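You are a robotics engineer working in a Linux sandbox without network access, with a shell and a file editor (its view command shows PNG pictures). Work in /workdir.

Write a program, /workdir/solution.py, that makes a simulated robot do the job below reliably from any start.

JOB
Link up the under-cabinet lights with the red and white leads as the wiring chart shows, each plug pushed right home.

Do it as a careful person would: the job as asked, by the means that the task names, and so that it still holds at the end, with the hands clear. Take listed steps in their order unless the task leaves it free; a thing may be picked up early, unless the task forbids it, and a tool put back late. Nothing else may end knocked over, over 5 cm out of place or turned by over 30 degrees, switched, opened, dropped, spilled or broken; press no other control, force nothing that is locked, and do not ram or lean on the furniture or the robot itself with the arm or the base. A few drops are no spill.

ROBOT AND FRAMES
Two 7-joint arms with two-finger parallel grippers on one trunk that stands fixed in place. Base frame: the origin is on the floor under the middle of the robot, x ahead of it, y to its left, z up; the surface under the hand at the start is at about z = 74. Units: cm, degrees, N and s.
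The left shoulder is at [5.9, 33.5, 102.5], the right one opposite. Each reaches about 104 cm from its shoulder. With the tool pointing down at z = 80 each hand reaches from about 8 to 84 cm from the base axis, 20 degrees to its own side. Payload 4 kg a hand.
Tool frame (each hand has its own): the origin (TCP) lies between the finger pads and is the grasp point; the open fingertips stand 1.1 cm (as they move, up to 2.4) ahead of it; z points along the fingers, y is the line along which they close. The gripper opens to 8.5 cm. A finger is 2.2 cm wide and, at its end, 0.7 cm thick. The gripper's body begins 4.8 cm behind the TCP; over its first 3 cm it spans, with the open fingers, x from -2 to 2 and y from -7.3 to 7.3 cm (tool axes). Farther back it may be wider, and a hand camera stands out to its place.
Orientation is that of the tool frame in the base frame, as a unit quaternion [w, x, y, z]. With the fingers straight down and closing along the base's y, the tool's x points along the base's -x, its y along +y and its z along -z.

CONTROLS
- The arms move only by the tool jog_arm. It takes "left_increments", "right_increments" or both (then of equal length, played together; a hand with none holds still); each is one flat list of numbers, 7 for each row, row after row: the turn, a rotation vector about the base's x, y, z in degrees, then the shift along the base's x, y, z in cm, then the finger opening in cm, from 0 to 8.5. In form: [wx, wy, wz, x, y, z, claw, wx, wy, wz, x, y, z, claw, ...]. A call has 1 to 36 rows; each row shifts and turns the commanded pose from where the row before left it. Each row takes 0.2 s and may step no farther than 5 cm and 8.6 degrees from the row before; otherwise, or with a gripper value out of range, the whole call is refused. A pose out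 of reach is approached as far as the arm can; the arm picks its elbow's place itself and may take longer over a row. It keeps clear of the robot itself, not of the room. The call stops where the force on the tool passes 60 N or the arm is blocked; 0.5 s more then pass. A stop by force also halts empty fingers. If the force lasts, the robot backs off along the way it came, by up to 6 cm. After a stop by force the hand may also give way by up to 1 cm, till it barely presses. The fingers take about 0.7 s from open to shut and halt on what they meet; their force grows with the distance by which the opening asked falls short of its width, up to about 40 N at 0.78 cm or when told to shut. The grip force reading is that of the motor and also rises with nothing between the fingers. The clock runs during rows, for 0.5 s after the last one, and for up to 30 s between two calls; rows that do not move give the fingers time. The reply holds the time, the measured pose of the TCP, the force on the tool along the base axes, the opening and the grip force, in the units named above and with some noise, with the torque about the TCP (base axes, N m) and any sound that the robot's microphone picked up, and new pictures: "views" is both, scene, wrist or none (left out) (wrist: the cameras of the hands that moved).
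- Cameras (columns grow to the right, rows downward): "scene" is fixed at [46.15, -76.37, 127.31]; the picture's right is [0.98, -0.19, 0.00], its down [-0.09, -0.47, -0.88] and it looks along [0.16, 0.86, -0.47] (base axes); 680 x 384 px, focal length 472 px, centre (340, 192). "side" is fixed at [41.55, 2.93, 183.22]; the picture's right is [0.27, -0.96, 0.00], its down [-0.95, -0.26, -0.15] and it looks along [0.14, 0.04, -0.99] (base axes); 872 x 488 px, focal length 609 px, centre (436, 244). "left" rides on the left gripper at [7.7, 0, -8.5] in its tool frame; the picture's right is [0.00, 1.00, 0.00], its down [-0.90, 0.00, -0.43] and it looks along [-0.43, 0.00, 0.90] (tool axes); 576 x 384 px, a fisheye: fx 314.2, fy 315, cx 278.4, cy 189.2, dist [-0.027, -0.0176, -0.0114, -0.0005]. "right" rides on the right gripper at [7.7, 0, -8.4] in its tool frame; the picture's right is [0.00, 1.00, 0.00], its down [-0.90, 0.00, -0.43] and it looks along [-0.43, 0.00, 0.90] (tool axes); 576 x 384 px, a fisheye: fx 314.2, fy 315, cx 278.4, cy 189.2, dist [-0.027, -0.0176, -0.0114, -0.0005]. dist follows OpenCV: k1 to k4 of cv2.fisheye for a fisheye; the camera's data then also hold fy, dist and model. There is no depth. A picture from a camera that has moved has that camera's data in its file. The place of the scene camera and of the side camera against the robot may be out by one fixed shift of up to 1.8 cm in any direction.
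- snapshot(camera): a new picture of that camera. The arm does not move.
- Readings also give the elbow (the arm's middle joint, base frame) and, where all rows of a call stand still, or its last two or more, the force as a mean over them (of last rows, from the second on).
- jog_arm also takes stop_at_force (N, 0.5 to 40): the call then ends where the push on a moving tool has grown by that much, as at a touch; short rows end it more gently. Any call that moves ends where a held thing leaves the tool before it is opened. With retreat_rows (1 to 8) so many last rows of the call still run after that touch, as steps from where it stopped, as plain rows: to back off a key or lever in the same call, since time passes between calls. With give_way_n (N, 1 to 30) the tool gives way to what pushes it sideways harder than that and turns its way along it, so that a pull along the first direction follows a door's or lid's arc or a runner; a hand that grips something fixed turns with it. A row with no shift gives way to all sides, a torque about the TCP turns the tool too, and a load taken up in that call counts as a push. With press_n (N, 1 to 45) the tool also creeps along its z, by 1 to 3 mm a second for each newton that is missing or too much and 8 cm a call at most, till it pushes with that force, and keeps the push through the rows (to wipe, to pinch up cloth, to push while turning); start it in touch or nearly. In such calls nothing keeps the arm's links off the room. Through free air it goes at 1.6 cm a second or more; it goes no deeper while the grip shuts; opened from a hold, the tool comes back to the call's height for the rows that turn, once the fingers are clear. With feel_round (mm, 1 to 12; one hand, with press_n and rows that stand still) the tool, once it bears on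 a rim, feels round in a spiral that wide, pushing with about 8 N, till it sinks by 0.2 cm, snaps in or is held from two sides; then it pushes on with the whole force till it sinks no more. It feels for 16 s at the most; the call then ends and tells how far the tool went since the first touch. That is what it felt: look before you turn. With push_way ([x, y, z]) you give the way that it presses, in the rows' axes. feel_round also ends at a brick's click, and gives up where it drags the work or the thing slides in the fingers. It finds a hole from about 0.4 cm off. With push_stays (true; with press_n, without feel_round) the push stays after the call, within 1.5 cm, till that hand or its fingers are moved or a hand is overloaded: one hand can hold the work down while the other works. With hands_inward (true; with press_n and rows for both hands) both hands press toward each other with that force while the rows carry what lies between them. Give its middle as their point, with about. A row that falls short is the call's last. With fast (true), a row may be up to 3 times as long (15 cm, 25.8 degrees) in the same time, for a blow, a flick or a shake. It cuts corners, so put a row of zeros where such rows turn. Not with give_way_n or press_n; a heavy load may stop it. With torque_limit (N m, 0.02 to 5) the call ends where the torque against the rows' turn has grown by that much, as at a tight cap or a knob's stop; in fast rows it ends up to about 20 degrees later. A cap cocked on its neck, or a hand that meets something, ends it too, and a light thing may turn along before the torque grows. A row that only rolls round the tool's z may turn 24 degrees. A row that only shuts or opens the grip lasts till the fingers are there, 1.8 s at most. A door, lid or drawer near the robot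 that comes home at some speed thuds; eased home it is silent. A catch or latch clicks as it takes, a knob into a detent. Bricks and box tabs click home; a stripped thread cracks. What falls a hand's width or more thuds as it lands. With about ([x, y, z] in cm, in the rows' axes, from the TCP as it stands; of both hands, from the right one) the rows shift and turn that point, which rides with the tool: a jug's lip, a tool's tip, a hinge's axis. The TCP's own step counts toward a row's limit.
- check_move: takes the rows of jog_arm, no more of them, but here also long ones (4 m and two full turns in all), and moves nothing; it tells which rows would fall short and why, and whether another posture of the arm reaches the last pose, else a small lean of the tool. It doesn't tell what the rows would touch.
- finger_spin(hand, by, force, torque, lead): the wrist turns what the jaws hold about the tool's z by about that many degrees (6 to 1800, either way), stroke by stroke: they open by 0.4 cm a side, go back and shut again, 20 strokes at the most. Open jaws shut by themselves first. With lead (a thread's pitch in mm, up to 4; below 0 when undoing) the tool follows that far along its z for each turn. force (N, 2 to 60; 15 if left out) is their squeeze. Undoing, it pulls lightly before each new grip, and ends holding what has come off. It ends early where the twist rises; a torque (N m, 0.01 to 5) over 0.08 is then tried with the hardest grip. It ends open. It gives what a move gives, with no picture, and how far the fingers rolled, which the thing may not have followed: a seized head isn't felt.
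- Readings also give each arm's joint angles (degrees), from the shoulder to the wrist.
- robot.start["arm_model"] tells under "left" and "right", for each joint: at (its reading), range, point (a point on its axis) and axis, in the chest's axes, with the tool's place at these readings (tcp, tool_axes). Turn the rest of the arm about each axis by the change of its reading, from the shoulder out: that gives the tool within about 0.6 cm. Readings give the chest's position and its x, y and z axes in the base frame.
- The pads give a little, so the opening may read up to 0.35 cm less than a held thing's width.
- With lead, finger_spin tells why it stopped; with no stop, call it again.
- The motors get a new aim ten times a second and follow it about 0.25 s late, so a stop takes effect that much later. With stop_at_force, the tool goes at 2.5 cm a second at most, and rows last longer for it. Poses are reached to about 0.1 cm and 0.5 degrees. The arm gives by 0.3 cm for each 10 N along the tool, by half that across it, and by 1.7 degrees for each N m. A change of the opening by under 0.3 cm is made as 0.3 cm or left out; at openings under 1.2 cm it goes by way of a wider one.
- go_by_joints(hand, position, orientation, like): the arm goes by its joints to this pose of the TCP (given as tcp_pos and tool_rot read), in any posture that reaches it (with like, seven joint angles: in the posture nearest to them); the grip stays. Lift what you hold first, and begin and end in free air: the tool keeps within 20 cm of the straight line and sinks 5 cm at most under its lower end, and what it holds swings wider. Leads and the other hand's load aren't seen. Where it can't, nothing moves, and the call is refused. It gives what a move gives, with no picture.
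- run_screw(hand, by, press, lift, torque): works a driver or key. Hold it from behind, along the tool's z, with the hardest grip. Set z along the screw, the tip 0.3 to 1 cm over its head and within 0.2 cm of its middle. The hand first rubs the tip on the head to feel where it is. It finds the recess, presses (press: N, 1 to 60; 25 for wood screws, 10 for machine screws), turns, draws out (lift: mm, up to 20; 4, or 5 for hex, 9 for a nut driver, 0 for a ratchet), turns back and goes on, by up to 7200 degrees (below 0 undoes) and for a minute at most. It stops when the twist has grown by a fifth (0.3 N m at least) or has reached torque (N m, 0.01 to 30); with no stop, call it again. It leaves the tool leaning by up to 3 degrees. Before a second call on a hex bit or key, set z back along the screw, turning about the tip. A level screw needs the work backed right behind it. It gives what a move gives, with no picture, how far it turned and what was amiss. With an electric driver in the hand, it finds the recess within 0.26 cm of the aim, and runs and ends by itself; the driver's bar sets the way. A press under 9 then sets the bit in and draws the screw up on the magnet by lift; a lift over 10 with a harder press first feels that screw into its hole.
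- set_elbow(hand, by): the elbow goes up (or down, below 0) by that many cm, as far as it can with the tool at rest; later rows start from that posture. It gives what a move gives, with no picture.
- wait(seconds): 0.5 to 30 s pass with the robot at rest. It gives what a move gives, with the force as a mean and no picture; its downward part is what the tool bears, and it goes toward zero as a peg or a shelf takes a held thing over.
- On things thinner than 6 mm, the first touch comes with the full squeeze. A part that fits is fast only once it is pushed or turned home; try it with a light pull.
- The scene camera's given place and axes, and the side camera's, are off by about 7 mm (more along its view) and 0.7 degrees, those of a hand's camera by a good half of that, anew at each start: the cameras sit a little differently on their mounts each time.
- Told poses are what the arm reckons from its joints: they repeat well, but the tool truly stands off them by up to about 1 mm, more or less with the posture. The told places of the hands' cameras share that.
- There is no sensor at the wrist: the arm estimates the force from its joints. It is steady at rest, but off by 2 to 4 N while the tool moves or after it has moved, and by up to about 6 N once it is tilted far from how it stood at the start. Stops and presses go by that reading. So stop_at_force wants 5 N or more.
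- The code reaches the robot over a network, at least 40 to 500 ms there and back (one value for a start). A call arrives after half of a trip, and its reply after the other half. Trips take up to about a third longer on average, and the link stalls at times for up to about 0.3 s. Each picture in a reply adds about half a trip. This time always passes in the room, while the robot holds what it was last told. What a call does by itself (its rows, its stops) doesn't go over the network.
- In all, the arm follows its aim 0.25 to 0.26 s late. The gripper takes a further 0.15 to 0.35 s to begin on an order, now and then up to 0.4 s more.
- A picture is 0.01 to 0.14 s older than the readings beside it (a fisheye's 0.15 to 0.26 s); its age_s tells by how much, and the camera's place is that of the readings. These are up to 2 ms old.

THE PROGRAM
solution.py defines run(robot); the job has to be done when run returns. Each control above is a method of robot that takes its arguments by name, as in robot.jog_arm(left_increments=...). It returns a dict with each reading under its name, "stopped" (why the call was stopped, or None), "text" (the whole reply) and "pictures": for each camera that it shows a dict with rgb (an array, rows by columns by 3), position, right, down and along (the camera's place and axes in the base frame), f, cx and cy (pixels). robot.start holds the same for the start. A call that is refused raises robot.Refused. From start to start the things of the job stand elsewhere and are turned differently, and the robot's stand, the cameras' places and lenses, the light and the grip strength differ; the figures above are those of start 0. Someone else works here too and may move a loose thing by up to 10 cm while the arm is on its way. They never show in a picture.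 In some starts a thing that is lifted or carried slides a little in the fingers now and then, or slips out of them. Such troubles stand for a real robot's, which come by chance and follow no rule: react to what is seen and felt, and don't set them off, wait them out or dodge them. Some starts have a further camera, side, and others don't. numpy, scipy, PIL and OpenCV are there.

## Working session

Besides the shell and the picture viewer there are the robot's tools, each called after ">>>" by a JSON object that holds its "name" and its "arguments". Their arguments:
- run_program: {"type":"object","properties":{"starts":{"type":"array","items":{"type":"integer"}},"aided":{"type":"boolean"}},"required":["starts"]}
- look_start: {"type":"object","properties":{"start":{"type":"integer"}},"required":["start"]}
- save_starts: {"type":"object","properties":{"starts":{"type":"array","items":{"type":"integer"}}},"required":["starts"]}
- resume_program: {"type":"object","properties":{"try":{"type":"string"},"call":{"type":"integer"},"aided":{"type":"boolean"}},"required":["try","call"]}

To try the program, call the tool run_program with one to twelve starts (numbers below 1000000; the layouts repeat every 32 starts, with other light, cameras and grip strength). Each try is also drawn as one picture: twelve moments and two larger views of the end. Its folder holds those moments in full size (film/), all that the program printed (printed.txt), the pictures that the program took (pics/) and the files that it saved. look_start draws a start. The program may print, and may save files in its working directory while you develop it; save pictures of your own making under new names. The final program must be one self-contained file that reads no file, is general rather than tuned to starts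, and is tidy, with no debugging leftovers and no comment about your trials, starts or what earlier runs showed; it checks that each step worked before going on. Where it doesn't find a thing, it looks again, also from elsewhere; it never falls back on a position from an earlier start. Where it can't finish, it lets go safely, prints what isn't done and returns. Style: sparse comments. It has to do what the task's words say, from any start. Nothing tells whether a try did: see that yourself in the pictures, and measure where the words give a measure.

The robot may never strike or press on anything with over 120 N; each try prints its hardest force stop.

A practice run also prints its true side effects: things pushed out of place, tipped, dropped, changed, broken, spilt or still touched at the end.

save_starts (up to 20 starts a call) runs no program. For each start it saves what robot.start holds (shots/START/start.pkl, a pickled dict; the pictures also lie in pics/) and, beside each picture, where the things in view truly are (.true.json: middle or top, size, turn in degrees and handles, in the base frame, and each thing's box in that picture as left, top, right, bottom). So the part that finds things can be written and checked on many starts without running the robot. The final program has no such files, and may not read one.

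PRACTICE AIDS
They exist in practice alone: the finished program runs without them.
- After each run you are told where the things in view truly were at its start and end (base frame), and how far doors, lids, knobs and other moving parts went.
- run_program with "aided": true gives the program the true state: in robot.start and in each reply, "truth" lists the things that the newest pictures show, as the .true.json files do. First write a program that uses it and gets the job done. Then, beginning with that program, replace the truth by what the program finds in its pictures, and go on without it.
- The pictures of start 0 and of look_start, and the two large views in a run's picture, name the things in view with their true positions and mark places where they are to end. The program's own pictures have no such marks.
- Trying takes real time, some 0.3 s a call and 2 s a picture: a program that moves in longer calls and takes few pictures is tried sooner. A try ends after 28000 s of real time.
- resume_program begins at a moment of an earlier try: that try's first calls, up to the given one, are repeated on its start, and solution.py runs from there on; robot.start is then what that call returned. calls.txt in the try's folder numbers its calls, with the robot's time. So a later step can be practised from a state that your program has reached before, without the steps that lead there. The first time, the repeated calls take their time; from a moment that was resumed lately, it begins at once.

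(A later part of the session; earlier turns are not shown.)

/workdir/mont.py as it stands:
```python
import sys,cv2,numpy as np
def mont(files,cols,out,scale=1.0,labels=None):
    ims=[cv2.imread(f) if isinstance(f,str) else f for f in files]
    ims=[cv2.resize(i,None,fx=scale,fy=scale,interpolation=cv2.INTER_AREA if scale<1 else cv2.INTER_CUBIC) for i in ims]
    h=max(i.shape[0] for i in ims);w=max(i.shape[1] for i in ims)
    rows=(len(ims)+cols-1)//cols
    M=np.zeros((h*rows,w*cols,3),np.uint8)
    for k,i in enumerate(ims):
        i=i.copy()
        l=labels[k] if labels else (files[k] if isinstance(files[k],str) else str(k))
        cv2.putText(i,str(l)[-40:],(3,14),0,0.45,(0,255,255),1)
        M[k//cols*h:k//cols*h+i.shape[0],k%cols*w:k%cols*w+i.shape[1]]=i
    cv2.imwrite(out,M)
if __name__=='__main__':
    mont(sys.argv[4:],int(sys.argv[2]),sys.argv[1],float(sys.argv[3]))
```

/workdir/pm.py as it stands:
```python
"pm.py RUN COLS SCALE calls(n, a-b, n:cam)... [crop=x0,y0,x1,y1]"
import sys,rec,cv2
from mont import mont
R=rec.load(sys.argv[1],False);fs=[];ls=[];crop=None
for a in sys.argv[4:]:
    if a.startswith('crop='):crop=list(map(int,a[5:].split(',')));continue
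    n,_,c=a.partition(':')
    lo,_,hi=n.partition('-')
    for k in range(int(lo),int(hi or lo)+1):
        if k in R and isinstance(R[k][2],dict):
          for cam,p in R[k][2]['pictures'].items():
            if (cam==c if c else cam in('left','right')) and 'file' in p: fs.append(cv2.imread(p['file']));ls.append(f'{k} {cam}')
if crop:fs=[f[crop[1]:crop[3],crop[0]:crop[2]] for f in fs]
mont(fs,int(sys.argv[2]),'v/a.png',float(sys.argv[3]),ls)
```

>>> {"name": "run_program", "arguments": {"starts": [51,53,55,56,57,59,60,61,62,69]}}

```text
start 51: the program ran to its end; ended at 1454 s after 514 calls; force stops 0; side effects: none; picture: runs/015_start51/film.png
truly, at the start (base frame, cm): link lead middle [49.9, 39.9, 74.2]; barrel plug middle [60.6, 43.1, 74.6], turned -85.0 degrees; barrel plug middle [61.0, 38.3, 74.6], turned -85.0 degrees; link lead middle [57.1, 26.2, 74.2]; barrel plug middle [68.3, 26.9, 74.6], turned -99.0 degrees; barrel plug middle [67.5, 22.1, 74.6], turned -99.0 degrees; link lead middle [50.3, 7.2, 74.3]; barrel plug middle [58.6, 14.9, 74.6], turned -59.0 degrees; barrel plug middle [61.0, 10.6, 74.7], turned -58.0 degrees; link lead middle [56.1, 6.4, 74.2]; barrel plug middle [67.2, 7.0, 74.6], turned -98.0 degrees; barrel plug middle [66.5, 2.3, 74.6], turned -98.0 degrees; link lead middle [46.5, -1.6, 74.2]; barrel plug middle [57.8, -2.1, 74.6], turned -104.0 degrees; barrel plug middle [56.4, -6.7, 74.6], turned -106.0 degrees; link lead middle [56.8, -11.2, 74.2]
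truly, at the end (base frame, cm): link lead middle [61.9, 29.1, 75.9]; barrel plug middle [71.4, 34.5, 78.1], turned -90.0 degrees; barrel plug middle [71.4, 28.8, 78.1], turned -90.0 degrees; link lead middle [60.6, 22.4, 76.1]; barrel plug middle [71.4, 25.2, 78.1], turned -90.0 degrees; barrel plug middle [71.4, 20.0, 78.1], turned -90.0 degrees; link lead middle [63.7, 2.3, 76.4]; barrel plug middle [71.4, 16.4, 78.1], turned -89.0 degrees; barrel plug middle [71.4, -11.7, 78.1], turned -91.0 degrees; link lead middle [64.8, -1.0, 76.0]; barrel plug middle [71.3, 1.8, 78.2], turned -90.0 degrees; barrel plug middle [71.4, -8.2, 78.1], turned -90.0 degrees; link lead middle [65.9, 2.0, 78.9]; barrel plug middle [71.3, 9.8, 78.1], turned -90.0 degrees; barrel plug middle [71.2, -4.5, 78.1], turned -91.0 degrees; link lead middle [60.8, -20.5, 76.0]
All seven leads are plugged in as the chart shows.

start 53: the program ran to its end; ended at 1133 s after 406 calls; force stops 0; side effects: none; picture: runs/015_start53/film.png
truly, at the start (base frame, cm): link lead middle [46.0, 36.0, 74.2]; barrel plug middle [57.8, 34.5, 74.6], turned -102.0 degrees; barrel plug middle [55.2, 31.3, 74.6], turned -101.0 degrees; link lead middle [50.2, 27.9, 74.2]; barrel plug middle [60.9, 25.1, 74.6], turned -113.0 degrees; barrel plug middle [59.0, 20.8, 74.6], turned -118.0 degrees; link lead middle [47.9, 7.1, 74.2]; barrel plug middle [58.8, 9.6, 74.6], turned -90.0 degrees; barrel plug middle [58.8, 4.8, 74.6], turned -90.0 degrees; link lead middle [51.7, -1.2, 74.2]; barrel plug middle [63.0, -1.2, 74.6], turned -103.0 degrees; barrel plug middle [61.9, -5.9, 74.6], turned -103.0 degrees; link lead middle [51.9, -12.5, 74.2]; barrel plug middle [63.0, -11.4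, 74.6], turned -97.0 degrees; barrel plug middle [62.5, -16.2, 74.6], turned -97.0 degrees; link lead middle [48.8, -23.4, 74.2]
truly, at the end (base frame, cm): link lead middle [60.6, 26.4, 76.1]; barrel plug middle [71.3, 29.5, 78.1], turned -90.0 degrees; barrel plug middle [71.4, 23.8, 78.1], turned -90.0 degrees; link lead middle [60.6, 17.4, 76.1]; barrel plug middle [71.3, 20.2, 78.1], turned -90.0 degrees; barrel plug middle [71.3, 15.0, 78.1], turned -90.0 degrees; link lead middle [63.7, -2.7, 77.0]; barrel plug middle [71.4, 11.4, 78.1], turned -90.0 degrees; barrel plug middle [71.4, -16.8, 78.1], turned -90.0 degrees; link lead middle [61.1, -2.5, 76.0]; barrel plug middle [71.4, 4.8, 78.1], turned -90.0 degrees; barrel plug middle [71.4, -9.6, 78.1], turned -90.0 degrees; link lead middle [60.8, -8.0, 76.0]; barrel plug middle [71.4, -3.2, 78.1], turned -90.0 degrees; barrel plug middle [71.4, -13.2, 78.1], turned -90.0 degrees; link lead middle [60.8, -25.3, 76.0]
All seven leads are plugged in as the chart shows.

start 55: the program ran to its end; ended at 1387 s after 523 calls; force stops 0; side effects: none; picture: runs/015_start55/film.png
truly, at the start (base frame, cm): link lead middle [47.6, 27.2, 74.2]; barrel plug middle [58.0, 31.4, 74.6], turned -80.0 degrees; barrel plug middle [58.8, 26.7, 74.6], turned -80.0 degrees; link lead middle [51.6, 19.6, 74.2]; barrel plug middle [62.6, 21.7, 74.6], turned -92.0 degrees; barrel plug middle [62.4, 16.9, 74.6], turned -92.0 degrees; link lead middle [48.5, 3.5, 74.4]; barrel plug middle [57.4, 10.3, 74.6], turned -65.0 degrees; barrel plug middle [59.5, 6.0, 74.7], turned -64.0 degrees; link lead middle [52.9, 1.4, 74.2]; barrel plug middle [64.2, 0.7, 74.6], turned -107.0 degrees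; barrel plug middle [62.8, -3.9, 74.6], turned -105.0 degrees; link lead middle [51.1, -14.1, 74.2]; barrel plug middle [60.7, -8.2, 74.6], turned -71.0 degrees; barrel plug middle [62.2, -12.8, 74.6], turned -71.0 degrees; link lead middle [54.4, -28.5, 74.2]
truly, at the end (base frame, cm): link lead middle [60.6, 26.4, 76.2]; barrel plug middle [71.3, 29.5, 78.1], turned -90.0 degrees; barrel plug middle [71.3, 23.8, 78.1], turned -90.0 degrees; link lead middle [60.6, 17.4, 76.1]; barrel plug middle [71.3, 20.2, 78.1], turned -90.0 degrees; barrel plug middle [71.4, 15.0, 78.1], turned -90.0 degrees; link lead middle [63.6, -2.9, 78.6]; barrel plug middle [71.4, 11.4, 78.1], turned -89.0 degrees; barrel plug middle [71.4, -16.8, 78.1], turned -90.0 degrees; link lead middle [61.0, -6.6, 76.1]; barrel plug middle [71.4, -3.2, 78.1], turned -90.0 degrees; barrel plug middle [71.3, -13.1, 78.1], turned -91.0 degrees; link lead middle [64.7, -5.3, 78.2]; barrel plug middle [71.3, 4.8, 78.1], turned -89.0 degrees; barrel plug middle [71.4, -9.6, 78.1], turned -89.0 degrees; link lead middle [60.8, -25.5, 76.0]
All seven leads are plugged in as the chart shows.

start 56: the program ran to its end; ended at 1532 s after 498 calls; force stops 0; side effects: none; picture: runs/015_start56/film.png
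truly, at the start (base frame, cm): link lead middle [48.9, 31.7, 74.2]; barrel plug middle [56.8, 39.7, 74.6], turned -57.0 degrees; barrel plug middle [59.4, 35.6, 74.6], turned -57.0 degrees; link lead middle [54.4, 25.7, 74.3]; barrel plug middle [65.7, 28.8, 74.6], turned -84.0 degrees; barrel plug middle [64.9, 24.1, 74.6], turned -87.0 degrees; link lead middle [52.2, 19.6, 74.3]; barrel plug middle [63.2, 18.2, 74.6], turned -107.0 degrees; barrel plug middle [61.9, 13.6, 74.6], turned -111.0 degrees; link lead middle [50.5, 7.6, 74.2]; barrel plug middle [61.7, 8.0, 74.6], turned -100.0 degrees; barrel plug middle [60.8, 3.3, 74.6], turned -100.0 degrees; link lead middle [55.1, -4.6, 74.2]; barrel plug middle [66.3, -3.4, 74.6], turned -96.0 degrees; barrel plug middle [65.8, -8.2, 74.6], turned -96.0 degrees; link lead middle [51.8, -23.1, 74.2]
truly, at the end (base frame, cm): link lead middle [60.6, 31.4, 76.1]; barrel plug middle [71.4, 34.5, 78.1], turned -90.0 degrees; barrel plug middle [71.4, 28.8, 78.1], turned -90.0 degrees; link lead middle [60.6, 22.5, 76.2]; barrel plug middle [71.4, 25.2, 78.1], turned -90.0 degrees; barrel plug middle [71.4, 20.0, 78.1], turned -90.0 degrees; link lead middle [63.7, 3.4, 77.0]; barrel plug middle [71.3, 16.3, 78.1], turned -87.0 degrees; barrel plug middle [71.3, -11.7, 78.1], turned -93.0 degrees; link lead middle [61.1, 2.6, 76.0]; barrel plug middle [71.4, 9.8, 78.1], turned -90.0 degrees; barrel plug middle [71.3, -4.6, 78.1], turned -90.0 degrees; link lead middle [60.8, -3.3, 75.9]; barrel plug middle [71.4, 1.8, 78.1], turned -90.0 degrees; barrel plug middle [71.4, -8.2, 78.1], turned -90.0 degrees; link lead middle [60.8, -20.5, 76.0]
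All seven leads are plugged in as the chart shows.

start 57: the program ran to its end; ended at 1382 s after 508 calls; force stops 0; side effects: none; picture: runs/015_start57/film.png
truly, at the start (base frame, cm): link lead middle [56.3, 42.4, 74.2]; barrel plug middle [67.2, 39.7, 74.6], turned -116.0 degrees; barrel plug middle [65.0, 35.4, 74.6], turned -116.0 degrees; link lead middle [57.0, 26.2, 74.2]; barrel plug middle [67.9, 28.8, 74.6], turned -89.0 degrees; barrel plug middle [68.0, 24.0, 74.6], turned -89.0 degrees; link lead middle [54.9, 16.1, 74.2]; barrel plug middle [65.1, 20.6, 74.6], turned -79.0 degrees; barrel plug middle [66.1, 15.9, 74.6], turned -79.0 degrees; link lead middle [51.0, -0.4, 74.2]; barrel plug middle [61.2, 4.2, 74.6], turned -78.0 degrees; barrel plug middle [62.2, -0.5, 74.6], turned -78.0 degrees; link lead middle [55.3, -13.9, 74.3]; barrel plug middle [65.4, -9.0, 74.6], turned -77.0 degrees; barrel plug middle [66.6, -13.7, 74.6], turned -77.0 degrees; link lead middle [46.5, -20.0, 74.2]
truly, at the end (base frame, cm): link lead middle [60.6, 31.4, 76.1]; barrel plug middle [71.4, 34.5, 78.1], turned -90.0 degrees; barrel plug middle [71.4, 28.8, 78.1], turned -90.0 degrees; link lead middle [60.6, 22.3, 76.1]; barrel plug middle [71.4, 25.2, 78.1], turned -90.0 degrees; barrel plug middle [71.4, 20.0, 78.1], turned -90.0 degrees; link lead middle [63.6, 2.4, 76.9]; barrel plug middle [71.3, 16.4, 78.0], turned -90.0 degrees; barrel plug middle [71.4, -11.8, 78.1], turned -91.0 degrees; link lead middle [61.1, 2.5, 75.9]; barrel plug middle [71.4, 9.8, 78.1], turned -90.0 degrees; barrel plug middle [71.4, -4.6, 78.1], turned -90.0 degrees; link lead middle [60.8, -3.3, 75.9]; barrel plug middle [71.4, 1.8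, 78.1], turned -90.0 degrees; barrel plug middle [71.4, -8.2, 78.1], turned -90.0 degrees; link lead middle [60.8, -20.6, 76.1]
All seven leads are plugged in as the chart shows.

start 59: the program ran to its end; ended at 1218 s after 400 calls; force stops 0; side effects: none; picture: runs/015_start59/film.png
truly, at the start (base frame, cm): link lead middle [47.8, 30.7, 74.2]; barrel plug middle [56.3, 38.0, 74.6], turned -61.0 degrees; barrel plug middle [58.6, 33.8, 74.6], turned -61.0 degrees; link lead middle [55.0, 31.2, 74.7]; barrel plug middle [65.6, 28.2, 74.6], turned -118.0 degrees; barrel plug middle [63.3, 24.0, 74.6], turned -118.0 degrees; link lead middle [57.1, 14.0, 74.2]; barrel plug middle [67.8, 17.0, 74.6], turned -87.0 degrees; barrel plug middle [68.1, 12.2, 74.6], turned -87.0 degrees; link lead middle [55.3, 5.2, 74.2]; barrel plug middle [66.5, 5.0, 74.6], turned -104.0 degrees; barrel plug middle [65.4, 0.3, 74.6], turned -104.0 degrees; link lead middle [53.2, -7.8, 74.2]; barrel plug middle [64.3, -8.8, 74.6], turned -107.0 degrees; barrel plug middle [62.9, -13.3, 74.6], turned -107.0 degrees; link lead middle [52.5, -25.0, 74.2]
truly, at the end (base frame, cm): link lead middle [60.6, 31.4, 76.1]; barrel plug middle [71.4, 34.5, 78.1], turned -90.0 degrees; barrel plug middle [71.4, 28.8, 78.1], turned -90.0 degrees; link lead middle [60.7, 22.5, 76.3]; barrel plug middle [71.4, 25.2, 78.1], turned -90.0 degrees; barrel plug middle [71.4, 20.0, 78.1], turned -90.0 degrees; link lead middle [63.7, 2.3, 77.0]; barrel plug middle [71.4, 16.4, 78.1], turned -89.0 degrees; barrel plug middle [71.4, -11.8, 78.1], turned -90.0 degrees; link lead middle [61.1, 2.7, 76.0]; barrel plug middle [71.4, 9.8, 78.1], turned -90.0 degrees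; barrel plug middle [71.4, -4.6, 78.1], turned -90.0 degrees; link lead middle [60.8, -3.0, 76.0]; barrel plug middle [71.4, 1.8, 78.1], turned -90.0 degrees; barrel plug middle [71.4, -8.2, 78.1], turned -90.0 degrees; link lead middle [60.8, -20.5, 76.0]
All seven leads are plugged in as the chart shows.

start 60: the program ran to its end; ended at 1060 s after 401 calls; force stops 0; side effects: none; picture: runs/015_start60/film.png
truly, at the start (base frame, cm): link lead middle [56.3, 26.6, 74.2]; barrel plug middle [66.3, 31.7, 74.6], turned -75.0 degrees; barrel plug middle [67.5, 27.0, 74.6], turned -75.0 degrees; link lead middle [55.1, 18.6, 74.2]; barrel plug middle [66.3, 18.7, 74.6], turned -102.0 degrees; barrel plug middle [65.4, 14.0, 74.6], turned -102.0 degrees; link lead middle [50.4, 1.2, 74.2]; barrel plug middle [59.7, 7.5, 74.6], turned -68.0 degrees; barrel plug middle [61.4, 3.1, 74.6], turned -68.0 degrees; link lead middle [51.3, -10.2, 74.2]; barrel plug middle [62.3, -7.8, 74.6], turned -90.0 degrees; barrel plug middle [62.3, -12.6, 74.6], turned -90.0 degrees; link lead middle [49.7, -21.3, 74.2]; barrel plug middle [60.6, -18.5, 74.6], turned -88.0 degrees; barrel plug middle [60.8, -23.3, 74.6], turned -88.0 degrees; link lead middle [47.2, -31.0, 74.2]
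truly, at the end (base frame, cm): link lead middle [60.6, 21.5, 76.2]; barrel plug middle [71.3, 24.5, 78.1], turned -90.0 degrees; barrel plug middle [71.3, 18.8, 78.1], turned -90.0 degrees; link lead middle [60.6, 12.3, 76.1]; barrel plug middle [71.4, 15.2, 78.1], turned -90.0 degrees; barrel plug middle [71.4, 10.0, 78.1], turned -90.0 degrees; link lead middle [63.7, -7.6, 76.7]; barrel plug middle [71.3, 6.4, 78.0], turned -90.0 degrees; barrel plug middle [71.4, -21.7, 78.1], turned -91.0 degrees; link lead middle [61.1, -7.4, 75.9]; barrel plug middle [71.4, -0.2, 78.1], turned -90.0 degrees; barrel plug middle [71.4, -14.6, 78.1], turned -90.0 degrees; link lead middle [60.7, -13.0, 76.2]; barrel plug middle [71.4, -8.2, 78.1], turned -90.0 degrees; barrel plug middle [71.4, -18.2, 78.1], turned -90.0 degrees; link lead middle [61.2, -34.8, 76.3]
All seven leads are plugged in as the chart shows.

start 61: the program ran to its end; ended at 1252 s after 464 calls; force stops 0; side effects: none; picture: runs/015_start61/film.png
truly, at the start (base frame, cm): link lead middle [51.1, 49.7, 74.2]; barrel plug middle [62.2, 48.3, 74.6], turned -110.0 degrees; barrel plug middle [60.6, 43.7, 74.6], turned -110.0 degrees; link lead middle [56.2, 26.1, 74.4]; barrel plug middle [65.3, 32.9, 74.6], turned -70.0 degrees; barrel plug middle [67.1, 28.5, 74.7], turned -60.0 degrees; link lead middle [57.5, 24.8, 74.3]; barrel plug middle [67.8, 20.4, 74.6], turned -126.0 degrees; barrel plug middle [65.0, 16.5, 74.6], turned -125.0 degrees; link lead middle [53.2, 8.5, 74.2]; barrel plug middle [64.3, 7.8, 74.6], turned -106.0 degrees; barrel plug middle [63.0, 3.2, 74.6], turned -106.0 degrees; link lead middle [52.0, -4.2, 74.2]; barrel plug middle [63.0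, -2.2, 74.6], turned -92.0 degrees; barrel plug middle [62.9, -7.0, 74.6], turned -92.0 degrees; link lead middle [53.7, -11.3, 74.2]
truly, at the end (base frame, cm): link lead middle [60.7, 36.5, 76.2]; barrel plug middle [71.3, 39.5, 78.1], turned -90.0 degrees; barrel plug middle [71.3, 33.8, 78.2], turned -90.0 degrees; link lead middle [63.4, 22.1, 76.3]; barrel plug middle [71.4, 30.2, 78.1], turned -89.0 degrees; barrel plug middle [71.3, 25.0, 78.1], turned -90.0 degrees; link lead middle [64.0, 8.1, 77.0]; barrel plug middle [71.4, 21.4, 78.1], turned -90.0 degrees; barrel plug middle [71.4, -6.8, 78.1], turned -90.0 degrees; link lead middle [61.1, 7.6, 76.0]; barrel plug middle [71.4, 14.8, 78.1], turned -90.0 degrees; barrel plug middle [71.4, 0.4, 78.1], turned -90.0 degrees; link lead middle [60.8, 2.0, 75.9]; barrel plug middle [71.4, 6.8, 78.1], turned -90.0 degrees; barrel plug middle [71.4, -3.2, 78.1], turned -90.0 degrees; link lead middle [60.8, -15.3, 76.0]
All seven leads are plugged in as the chart shows.

start 62: the program ran to its end; ended at 1206 s after 442 calls; force stops 0; side effects: none; picture: runs/015_start62/film.png
truly, at the start (base frame, cm): link lead middle [46.7, 29.8, 74.3]; barrel plug middle [58.1, 30.6, 74.6], turned -95.0 degrees; barrel plug middle [57.2, 26.7, 74.6], turned -96.0 degrees; link lead middle [53.1, 26.8, 74.2]; barrel plug middle [64.4, 25.9, 74.6], turned -107.0 degrees; barrel plug middle [62.7, 21.4, 74.6], turned -105.0 degrees; link lead middle [50.6, 10.0, 74.2]; barrel plug middle [60.8, 14.7, 74.6], turned -78.0 degrees; barrel plug middle [61.8, 10.0, 74.6], turned -78.0 degrees; link lead middle [57.3, 2.8, 74.2]; barrel plug middle [68.4, 4.3, 74.6], turned -94.0 degrees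; barrel plug middle [68.0, -0.5, 74.6], turned -94.0 degrees; link lead middle [50.3, -4.5, 74.2]; barrel plug middle [61.3, -6.8, 74.6], turned -114.0 degrees; barrel plug middle [59.3, -11.2, 74.6], turned -114.0 degrees; link lead middle [54.4, -17.4, 74.2]
truly, at the end (base frame, cm): link lead middle [60.7, 31.9, 76.1]; barrel plug middle [71.4, 34.5, 78.1], turned -90.0 degrees; barrel plug middle [71.4, 28.8, 78.0], turned -90.0 degrees; link lead middle [60.6, 22.6, 76.1]; barrel plug middle [71.4, 25.2, 78.1], turned -90.0 degrees; barrel plug middle [71.4, 20.0, 78.1], turned -90.0 degrees; link lead middle [63.7, 2.3, 76.7]; barrel plug middle [71.4, 16.4, 78.1], turned -89.0 degrees; barrel plug middle [71.3, -11.8, 78.1], turned -91.0 degrees; link lead middle [61.1, 2.3, 75.8]; barrel plug middle [71.4, 9.8, 78.1], turned -90.0 degrees; barrel plug middle [71.4, -4.6, 78.1], turned -90.0 degrees; link lead middle [60.7, -3.1, 76.1]; barrel plug middle [71.4, 1.8, 78.1], turned -90.0 degrees; barrel plug middle [71.4, -8.2, 78.1], turned -90.0 degrees; link lead middle [60.8, -20.3, 76.0]
All seven leads are plugged in as the chart shows.

start 69: the program ran to its end; ended at 1190 s after 430 calls; force stops 0; side effects: none; picture: runs/015_start69/film.png
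truly, at the start (base frame, cm): link lead middle [53.1, 32.8, 74.4]; barrel plug middle [63.1, 39.2, 74.6], turned -68.0 degrees; barrel plug middle [63.7, 33.5, 74.6], turned -67.0 degrees; link lead middle [52.3, 30.8, 74.4]; barrel plug middle [63.6, 29.3, 74.7], turned -105.0 degrees; barrel plug middle [61.5, 25.0, 74.6], turned -115.0 degrees; link lead middle [47.1, 11.8, 74.2]; barrel plug middle [58.1, 13.8, 74.6], turned -92.0 degrees; barrel plug middle [57.9, 9.0, 74.6], turned -92.0 degrees; link lead middle [52.1, -4.8, 74.2]; barrel plug middle [60.8, 2.2, 74.6], turned -64.0 degrees; barrel plug middle [62.9, -2.1, 74.6], turned -64.0 degrees; link lead middle [56.4, -13.9, 74.4]; barrel plug middle [65.8, -8.3, 74.6], turned -79.0 degrees; barrel plug middle [67.7, -13.0, 74.6], turned -70.0 degrees; link lead middle [53.7, -16.8, 74.5]
truly, at the end (base frame, cm): link lead middle [60.6, 31.4, 76.1]; barrel plug middle [71.4, 34.5, 78.1], turned -90.0 degrees; barrel plug middle [71.3, 28.8, 78.1], turned -90.0 degrees; link lead middle [60.6, 22.4, 76.1]; barrel plug middle [71.3, 25.2, 78.1], turned -90.0 degrees; barrel plug middle [71.4, 20.0, 78.1], turned -90.0 degrees; link lead middle [63.7, 2.4, 76.9]; barrel plug middle [71.4, 16.4, 78.1], turned -89.0 degrees; barrel plug middle [71.4, -11.8, 78.1], turned -91.0 degrees; link lead middle [61.1, 2.6, 75.9]; barrel plug middle [71.4, 9.8, 78.1], turned -90.0 degrees; barrel plug middle [71.4, -4.6, 78.1], turned -90.0 degrees; link lead middle [62.6, -7.6, 76.0]; barrel plug middle [71.4, 1.8, 78.1], turned -89.0 degrees; barrel plug middle [71.4, -8.2, 78.1], turned -90.0 degrees; link lead middle [62.5, -15.9, 76.5]
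All seven leads are plugged in as the chart shows.
```

```bash
cd /workdir; cp -r src old/src015; ./ev.sh 015; grep -h 'OUT \[' runs/015_start51/log.txt; for d in runs/015*; do grep 'pushed\|FELT\|SEATED' $d/log.txt | awk '{ if ($3=="pushed") printf "%s:%s ", $4, $5; else if ($3=="FELT") printf "F:%s ", $4; else printf "| " }' | tr '|' '\n' | grep '40:\|F:' | tr '\n' '|'; echo; done
```

```text
015_start51 [514 1454] ............. 365:DRAG 399:DRAG 436:PUT 442:blocked 446:blocked 466:FELT 0.63 . OUT -0.05..0.07 WIRING ok 24
015_start53 [406 1133] .............. OUT -0.08..0.05 WIRING ok 35
015_start55 [523 1387] ....... 235:DRAG 277:DRAG .. 359:DRAG ..... OUT -0.08..0.07 WIRING ok 34
015_start56 [498 1532] ...... 194:T ... 306:DRAG .... 423:DRAG . OUT -0.03..0.12 WIRING ok 31
015_start57 [508 1382] ..... 201:DRAG 240:FELT 0.27 ..... 348:DRAG 361:T . 381:T ... OUT -0.0..0.05 WIRING ok 30
015_start59 [400 1218] .............. OUT -0.15..0.02 WIRING ok 36
015_start60 [401 1060] .............. OUT -0.15..-0.03 WIRING ok 25
015_start61 [464 1252] ... 130:DRAG .......... 380:T . OUT -0.1..0.05 WIRING ok 32
015_start62 [442 1206] ... 128:DRAG ........... OUT -0.05..0.05 WIRING ok 32
015_start69 [430 1190] ...... 197:FELT 0.75 .. 239:T . 259:T ..... OUT -0.08..0.02 WIRING ok 47
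[75 221] CONNECT sensor OUT [68.22, 26.92, 74.67] -10.76 0.0 best 0.0
[92 265] CONNECT driver OUT [60.54, 43.18, 74.67] 3.41 0.0 best 0.0
[236 650] CONNECT dimmer OUT [58.56, 14.95, 74.67] 32.25 0.0 best 0.0
[488 1374] OUT [-0.0, -0.0, -0.0, -0.0, -0.0, 0.05, 0.02, 0.07, -0.05, -0.0, -0.05, -0.03, -0.03, -0.05]
 18:0.47 30:0.19 40:0.14 18:0.96 F:0.63 30:0.12 |



 18:1.05 F:0.27 30:0.13 |

 18:0.61 30:0.34 40:-0.51 |


 18:0.76 F:0.75 30:0.28 |
```

View /workdir/runs/015_start51/film.png

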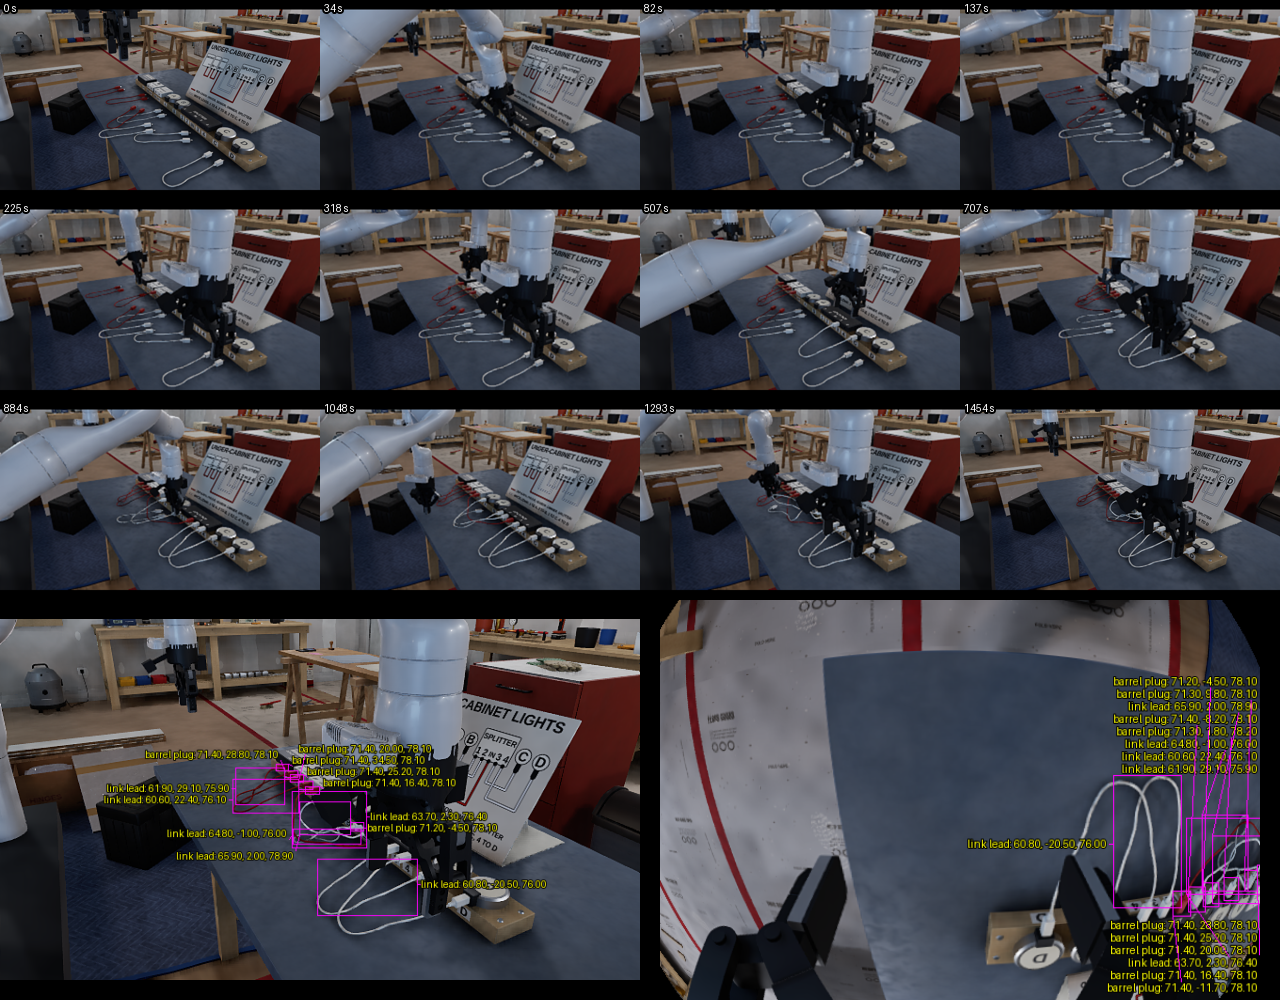

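```bash
cd /workdir && sed -n '/^\[42[3-9] /,/^\[472 /p' runs/015_start51/log.txt | grep -v ' trace\|8\.[45][0-9]*  $\|SIGHT' | cut -c1-260 | sed "s/{'press_n.*}//"; grep 'SEATED' runs/015_start51/log.txt | tr '\n' ' '
```

```text
[423 1190] TAKE left [66.57, 9.22, 76.97, 17.79, 7.0, 0.0] open 2.4 cost 1.4 lean 7 flip 0 slide
[424 1193] left go [65.76, 8.96, 83.92, 17.79, 7.0, 0.0] off [0.05, -0.05, -0.03, -0.38, -0.25, 0.13] F [-2.4, -1.1, -0.6] w 2.44  
[425 1194] left go [65.93, 9.02, 82.43, 17.79, 7.0, 0.0] off [-0.01, 0.01, 0.03, 0.18, 0.16, -0.2] F [-1.3, -0.9, 0.2] w 2.44  
[426 1198] left go [66.57, 9.22, 76.97, 17.79, 7.0, 0.0] off [-0.01, 0.03, 0.03, 0.18, 0.05, -0.19] F [-1.6, -0.4, 2.4] w 2.44 {'stop_at_force': 10} 
[427 1200] left go [66.57, 9.22, 76.97, 17.79, 7.0, 0.0] off [-0.01, 0.03, 0.05, 0.18, 0.05, -0.19] F [-1.3, -0.5, 2.6] w 1.29  
[428 1202] left go [64.29, 8.49, 77.17, 17.79, 7.0, 0.0] off [-0.07, 0.09, 0.12, 0.18, 0.05, -0.19] F [-0.7, -0.4, -0.1] w 1.29 {'stop_at_force': 10} 
[429 1210] left go [68.95, 1.85, 80.52, 0.11, 7.0, 0.0] off [-0.09, 0.06, 0.09, 0.35, 0.11, -0.03] F [-0.5, -1.3, -0.7] w 1.29 {'stop_at_force': 12} 
[429 1210] carried
[430 1212] left go [69.35, 1.85, 80.52, 0.11, 7.0, 0.0] off [-0.11, 0.13, 0.04, 0.35, 0.11, -0.03] F [-2.1, -0.9, -0.9] w 1.29  
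[431 1215] left go [72.37, 1.99, 80.56, 0.46, 7.11, -0.03] off [-2.06, -0.18, -0.03, -0.11, -0.69, 0.01] F [-2.6, -0.5, -0.7] w 1.29 {'stop_at_force': 18} ['stopped in row 14 (left hand): the force on the tool changed by as much as was asked; the commanded pos
[431 1215] pushed 18 0.47
[432 1219] left go [73.48, 1.82, 80.53, 0.34, 6.42, -0.02] off [-2.84, 0.01, 0.05, -0.55, -1.38, 0.49] F [-6.7, -0.1, 3.0] w 1.29 {'stop_at_force': 30} ['stopped in row 14 (left hand): the force on the tool changed by as much as was asked; the commanded pose n
[432 1219] pushed 30 0.19
[433 1225] left go [74.43, 1.84, 80.58, -0.21, 5.04, 0.47] off [-3.49, -0.05, 0.1, -0.6, -5.4, 1.59] F [-37.3, -2.8, 9.7] w 1.32 {'stop_at_force': 40} 
[434 1228] left go [70.84, 1.83, 80.58, -0.21, 5.04, 0.47] off [-0.14, -0.0, -0.1, 0.12, -0.23, 0.11] F [-6.6, 1.4, 2.9] w 1.29  
[434 1228] pushed 40 0.14
[435 1230] left go [68.84, 1.83, 80.58, -0.21, 5.04, 0.47] off [0.12, 0.02, -0.08, 0.11, 0.12, -0.12] F [0.3, -0.1, 0.3] w 1.29  
[436 1230] PUT [57.53, 12.58, 76.97, 0.11, 7.0, 0.0]
[437 1241] left go [57.53, 12.58, 79.47, 0.11, 7.0, 0.0] off [0.13, -0.0, -0.02, 0.01, 0.34, -0.01] F [0.3, -2.4, 1.6] w 1.29 {'stop_at_force': 20} 
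[438 1243] left go [57.53, 12.58, 76.97, 0.11, 7.0, 0.0] off [0.21, -0.05, 0.11, -0.01, 0.34, -0.24] F [1.0, -2.8, 1.8] w 1.29 {'stop_at_force': 6} 
[438 1243] down
[439 1245] left go [57.53, 12.58, 76.97, 0.11, 7.0, 0.0] off [0.12, -0.02, -0.1, 0.11, 0.34, -0.24] F [-1.4, -3.0, 0.8] w 3.0  
[440 1246] left go [57.28, 12.59, 78.96, 0.11, 7.0, 0.0] off [0.07, -0.01, -0.06, -0.01, 0.45, -0.24] F [-0.2, -1.2, -0.9] w 3.0  
[441 1248] left go [56.63, 12.61, 83.91, 0.11, 7.0, 0.0] off [0.18, -0.13, -0.01, 0.1, 0.45, -0.36] F [2.4, -2.9, -1.9] w 3.0  
[441 1248] STEP 
[442 1250] left go [50.0, 45.0, 95.02, 0.0, 0.0, 0.0] off [9.76, -30.15, -6.44, -0.57, 14.93, -9.65] F [7.7, -15.9, -7.1] w 3.11  ['stopped in row 5 (left hand): the arm was blocked; the commanded pose is now the measured one']
[446 1260] left go [49.05, 23.5, 90.53, 0.11, -8.0, 0.0] off [9.94, -8.09, -2.15, 3.02, 18.23, -8.8] F [10.5, -9.4, -13.5] w 8.43  ['stopped in row 4 (left hand): the arm was blocked; the commanded pose is now the measured one']
[452 1275] found [('w', 58.9, 15.16, 0.69, 25.05, 0.24)] gone 1 loose 1  doubtful []
[452 1275] pairs [(58.9, 15.2, 1, 99), (71.4, -8.1, 0, 99)]
[457 1288] found [('w', 58.88, 15.08, 0.83, 23.02, 0.27)] gone 0 loose 1  doubtful []
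[457 1288] CONNECT light B [58.88, 15.08, 74.85] 23.02 0.4 best 0.0
[458 1288] TAKE left [58.32, 14.84, 76.89, 23.02, 7.4, 0.0] open 2.6 cost 0.0 lean 7 flip 0 
[459 1292] left go [57.49, 14.49, 83.83, 23.02, 7.4, 0.0] off [0.02, 0.02, -0.01, -0.34, 0.14, 0.24] F [-0.4, -1.2, -0.3] w 2.6  
[460 1293] left go [57.67, 14.56, 82.35, 23.02, 7.4, 0.0] off [0.01, 0.02, -0.04, -0.34, 0.14, 0.24] F [-2.1, -1.4, 2.5] w 2.6  
[461 1296] left go [58.32, 14.84, 76.89, 23.02, 7.4, 0.0] off [0.0, 0.06, -0.08, -0.34, 0.14, 0.24] F [-0.9, -0.1, 0.8] w 2.6 {'stop_at_force': 10} 
[462 1298] left go [58.32, 14.84, 76.89, 23.02, 7.4, 0.0] off [0.02, 0.06, -0.03, -0.34, 0.14, 0.24] F [-1.0, -0.2, 1.7] w 1.32  
[463 1311] left go [68.95, 1.85, 80.27, 0.11, 7.0, 0.0] off [-0.02, 0.07, 0.02, -0.21, -0.12, 0.24] F [-1.1, -2.1, -1.3] w 1.29 {'stop_at_force': 12} 
[463 1311] carried
[464 1312] left go [69.35, 1.85, 80.27, 0.11, 7.0, 0.0] off [0.01, 0.12, -0.04, -0.21, -0.23, 0.24] F [-1.7, -2.2, -0.8] w 1.29  
[465 1315] left go [72.38, 1.98, 80.23, -0.1, 6.77, 0.24] off [-2.56, -0.12, 0.09, -0.11, -0.46, 0.12] F [-2.9, -0.5, 2.1] w 1.29 {'stop_at_force': 18} ['stopped in row 10 (left hand): the force on the tool changed by as much as was asked; the commanded pose n
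[465 1315] pushed 18 0.96
[466 1323] left go [69.82, 1.86, 80.32, -0.21, 6.31, 0.36] off [0.39, -0.05, 0.23, 0.46, -1.72, 0.21] F [-2.0, -1.8, 1.0] w 1.29  ['the left tool went since the first
[466 1323] FELT 0.63
[467 1324] left go [70.07, 1.84, 80.53, 0.11, 7.0, 0.0] off [0.06, -0.02, -0.08, 0.23, -0.23, -0.13] F [-2.7, 0.8, -0.4] w 1.29  
[468 1328] left go [73.4, 1.84, 80.53, 0.11, 7.0, 0.0] off [-2.73, -0.03, -0.05, -0.1, -0.93, 0.23] F [-4.3, -0.5, -1.3] w 1.29 {'stop_at_force': 30} ['heard: snap', 'stopped in row 15 (left hand): the force on the tool changed by as much as was asked; the com
[468 1328] pushed 30 0.12
[469 1330] left go [70.67, 1.81, 80.48, 0.01, 6.07, 0.23] off [0.09, -0.02, -0.01, 0.09, 0.92, -0.46] F [-1.1, -1.2, -0.6] w 2.27  
[470 1331] left go [70.43, 1.82, 82.47, 0.01, 6.07, 0.23] off [0.06, -0.02, 0.02, 0.09, 0.92, -0.46] F [-1.4, -2.0, -0.6] w 2.27  
[471 1333] left go [69.82, 1.84, 87.43, 0.01, 6.07, 0.23] off [0.09, 0.07, 0.04, 0.09, 0.92, -0.46] F [-0.8, -0.5, 0.8] w 2.27  
[471 1333] SEATED light B True
[471 1333] STEP 
[472 1336] left go [50.0, 45.0, 95.02, 0.0, 0.0, 0.0] off [0.02, -0.09, -0.02, 0.11, 0.11, 0.34] F [-0.9, -0.4, -0.2] w 2.27  
[59 176] SEATED dimmer IN True [87 250] SEATED sensor OUT True [104 298] SEATED driver OUT True [131 374] SEATED sensor IN True [149 420] SEATED light C True [181 505] SEATED splitter 3 True [198 545] SEATED light D True [230 635] SEATED splitter 4 True [248 683] SEATED dimmer OUT True [274 762] SEATED splitter IN True [293 820] SEATED light A True [320 897] SEATED splitter 1 True [339 952] SEATED splitter 2 True [471 1333] SEATED light B True 
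```

```bash
cd /workdir && python pm.py 015_start51 3 0.8 420-426 455-459
```

```text
(no output)
```

View /workdir/v/a.png

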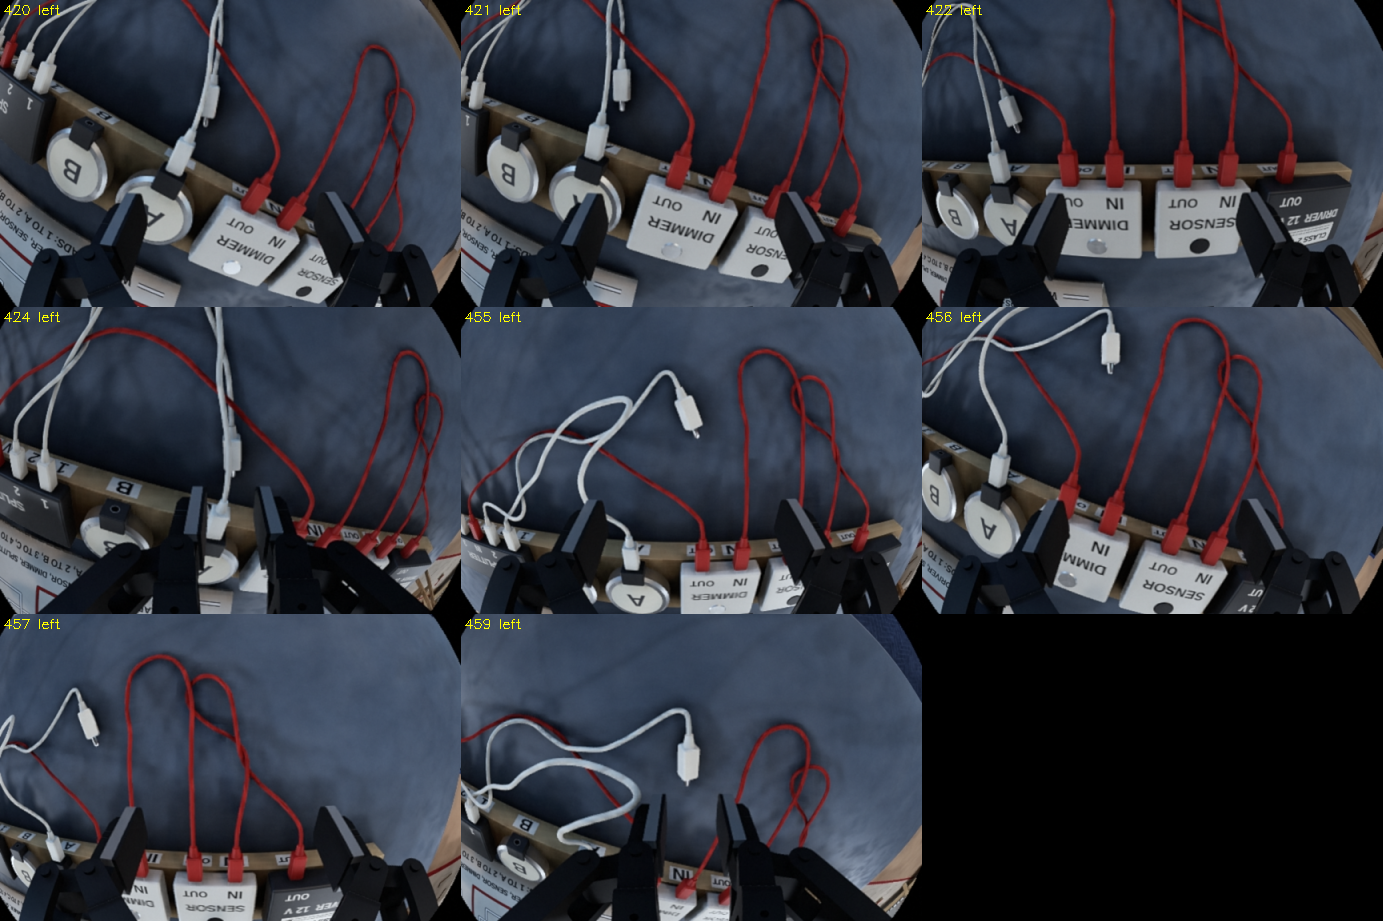

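```bash
cd /workdir && sed -n '/^\[34[0-9] /,/^\[423 /p;/^\[442 /,/^\[448 /p' runs/015_start51/log.txt | grep -v ' trace\|SIGHT' | awk '!(/ 8\.[45][0-9]*  $/ && $1<"[442")' | cut -c1-220; python pm.py 015_start51 3 0.8 353-355 366 387-389 400 443-447
```

```text
[340 955] right go [50.0, -45.0, 95.02, 0.0, 0.0, 0.0] off [-0.07, 0.07, 0.0, 0.46, -0.23, 0.12] F [1.0, -1.4, 0.7] w 2.27  
[349 980] found [('w', 67.25, 6.84, 0.65, -14.49, 0.06)] gone 0 loose 1  doubtful []
[349 980] pairs [(67.3, 6.8, 1, 99), (71.4, -8.1, 0, 99)]
[355 1001] found [('w', 67.18, 6.87, 0.65, -14.81, 0.14)] gone 0 loose 1  doubtful []
[355 1001] CONNECT light B [67.18, 6.87, 74.67] -14.81 0.0 best 1.5
[364 1026] found [('w', 67.27, 6.85, 0.65, -14.51, 0.06)] gone 0 loose 1  doubtful []
[364 1026] pairs [(67.3, 6.9, 1, 99), (71.4, -8.1, 0, 99)]
[365 1026] DRAG [67.27, 6.85, 74.67] [-10.64, 5.72, -0.0] 17.3
[365 1026] TAKE right [53.2, 1.47, 76.49, 64.47, 0.0, 0.0] open 1.5 cost 3.0 lean 0 flip 0 
[366 1034] right go [53.2, 1.47, 83.49, 64.47, 0.0, 0.0] off [0.07, 0.02, 0.01, 0.11, 0.06, 0.1] F [0.8, -1.6, -0.4] w 1.51  
[367 1035] right go [53.2, 1.47, 81.99, 64.47, 0.0, 0.0] off [-0.04, -0.01, 0.0, 0.05, -0.04, 0.16] F [-0.1, -2.1, -0.4] w 1.51  
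[368 1038] right go [53.2, 1.47, 76.49, 64.47, 0.0, 0.0] off [0.0, -0.01, 0.27, 0.05, 0.1, -0.06] F [-0.8, -2.2, 6.7] w 1.51 {'stop_at_force': 10} 
[369 1040] right go [53.2, 1.47, 76.49, 64.47, 0.0, 0.0] off [0.21, -0.08, 0.24, -0.05, 0.17, -0.38] F [2.2, -2.0, 4.6] w 0.0  
[371 1054] right go [41.39, 20.77, 76.98, 34.47, 0.0, 0.0] off [-0.19, 0.18, 0.21, 0.08, -0.15, 0.29] F [0.9, -1.2, 0.9] w 0.0 {'stop_at_force': 12} 
[372 1056] right go [41.2, 20.95, 77.19, 34.55, -0.15, 0.29] off [0.08, -0.01, -0.02, 0.0, 0.0, 0.0] F [0.8, -1.1, 0.8] w 1.99  
[373 1057] right go [41.21, 20.94, 79.19, 34.55, -0.15, 0.29] off [0.04, -0.0, -0.02, 0.0, 0.0, 0.0] F [-0.1, -1.2, -1.2] w 1.99  
[374 1059] right go [41.24, 20.93, 84.19, 34.55, -0.15, 0.29] off [0.02, -0.03, -0.01, 0.0, 0.0, 0.0] F [0.4, -1.1, -0.7] w 1.99  
[374 1059] STEP 
[384 1086] found [('w', 67.59, 6.98, 0.65, -10.96, 0.07)] gone 1 loose 1  doubtful []
[384 1086] pairs [(67.6, 7.0, 1, 99), (71.4, -8.1, 0, 99)]
[389 1103] found [('w', 67.55, 7.02, 0.65, -10.3, 0.15)] gone 0 loose 1  doubtful []
[389 1103] CONNECT light B [67.55, 7.02, 74.67] -10.3 0.0 best 2.05
[398 1127] found [('w', 67.62, 6.99, 0.65, -9.91, 0.08)] gone 0 loose 1  doubtful []
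[398 1127] pairs [(67.6, 7.0, 1, 99), (71.4, -8.1, 0, 99)]
[399 1127] DRAG [67.62, 6.99, 74.67] [-11.0, 5.59, -0.0] 14.3
[399 1127] TAKE right [54.69, 3.99, 76.49, 55.97, 0.0, 0.0] open 2.0 cost 2.49 lean 0 flip 0 
[400 1132] right go [54.69, 3.99, 83.49, 55.97, 0.0, 0.0] off [-0.11, -0.02, 0.06, 0.23, -0.15, 0.21] F [1.2, -1.6, 0.7] w 2.04  
[401 1133] right go [54.69, 3.99, 81.99, 55.97, 0.0, 0.0] off [0.04, 0.03, -0.03, 0.23, 0.36, 0.2] F [0.8, -1.5, 0.8] w 2.04  
[402 1137] right go [54.69, 3.99, 76.49, 55.97, 0.0, 0.0] off [0.04, 0.03, -0.06, 0.08, 0.26, 0.25] F [0.7, -1.1, 0.4] w 2.04 {'stop_at_force': 10} 
[403 1139] right go [54.69, 3.99, 76.49, 55.97, 0.0, 0.0] off [0.1, 0.05, 0.15, 0.08, 0.4, -0.22] F [2.0, -1.6, 2.5] w 0.28  
[404 1142] right go [43.88, 19.06, 77.14, 25.97, 0.0, 0.0] off [10.75, -16.3, 5.24, 29.56, 1.26, -0.8] F [5.7, -0.6, -1.4] w 0.28 {'stop_at_force': 12} ['stopped in row 15 (right hand): the force on the tool changed by a
[405 1145] right go [54.63, 2.76, 82.38, 55.53, 1.26, -0.8] off [0.12, 0.03, -0.05, 0.0, 0.0, 0.0] F [0.6, -2.5, -0.6] w 1.96  
[406 1147] right go [54.58, 2.74, 84.38, 55.53, 1.26, -0.8] off [-0.27, -0.02, -0.04, 0.0, 0.0, 0.0] F [1.4, -2.2, -1.0] w 1.96  
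[407 1148] right go [54.46, 2.69, 89.38, 55.53, 1.26, -0.8] off [-0.23, -0.06, -0.07, 0.0, 0.0, 0.0] F [0.5, -1.7, -1.9] w 1.96  
[407 1148] STEP 
[417 1175] found [('w', 67.05, 9.66, 0.65, 18.66, 0.06)] gone 1 loose 1  doubtful []
[417 1175] pairs [(67.1, 9.7, 1, 99), (71.4, -8.1, 0, 99)]
[422 1190] found [('w', 67.06, 9.64, 0.65, 17.79, 0.06)] gone 0 loose 1  doubtful []
[422 1190] CONNECT light B [67.06, 9.64, 74.67] 17.79 0.0 best 1.4
[423 1190] TAKE left [66.57, 9.22, 76.97, 17.79, 7.0, 0.0] open 2.4 cost 1.4 lean 7 flip 0 slide
[442 1250] left go [50.0, 45.0, 95.02, 0.0, 0.0, 0.0] off [9.76, -30.15, -6.44, -0.57, 14.93, -9.65] F [7.7, -15.9, -7.1] w 3.11  ['stopped in row 5 (left hand): the arm was blocked; the commanded pose is now the measure
[443 1252] right go [59.13, -19.17, 89.53, 0.11, -8.0, 0.0] off [-0.06, 0.07, -0.03, -0.1, -0.14, -0.11] F [0.5, -1.8, -0.5] w 8.51  
[444 1255] right go [69.45, -13.81, 87.76, 0.11, -6.0, 0.0] off [0.07, -0.07, 0.05, 0.23, -0.07, 0.13] F [0.0, -2.0, -0.6] w 8.51  
[445 1258] right go [50.0, -45.0, 95.02, 0.0, 0.0, 0.0] off [-0.04, 0.05, 0.02, -0.11, 0.11, -0.11] F [-0.1, -1.1, -0.3] w 8.51  
[446 1260] left go [49.05, 23.5, 90.53, 0.11, -8.0, 0.0] off [9.94, -8.09, -2.15, 3.02, 18.23, -8.8] F [10.5, -9.4, -13.5] w 8.43  ['stopped in row 4 (left hand): the arm was blocked; the commanded pose is now the measur
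[447 1262] left go [69.39, 18.21, 87.76, 0.11, -6.0, 0.0] off [-0.3, -0.02, 0.95, -2.26, -0.03, -2.75] F [-1.0, -2.6, -0.1] w 8.51  
[448 1264] left go [59.07, 12.85, 89.53, 0.11, -8.0, 0.0] off [0.02, 0.11, 0.13, 0.27, 0.09, -0.55] F [-0.5, -0.4, 1.8] w 8.51  
```

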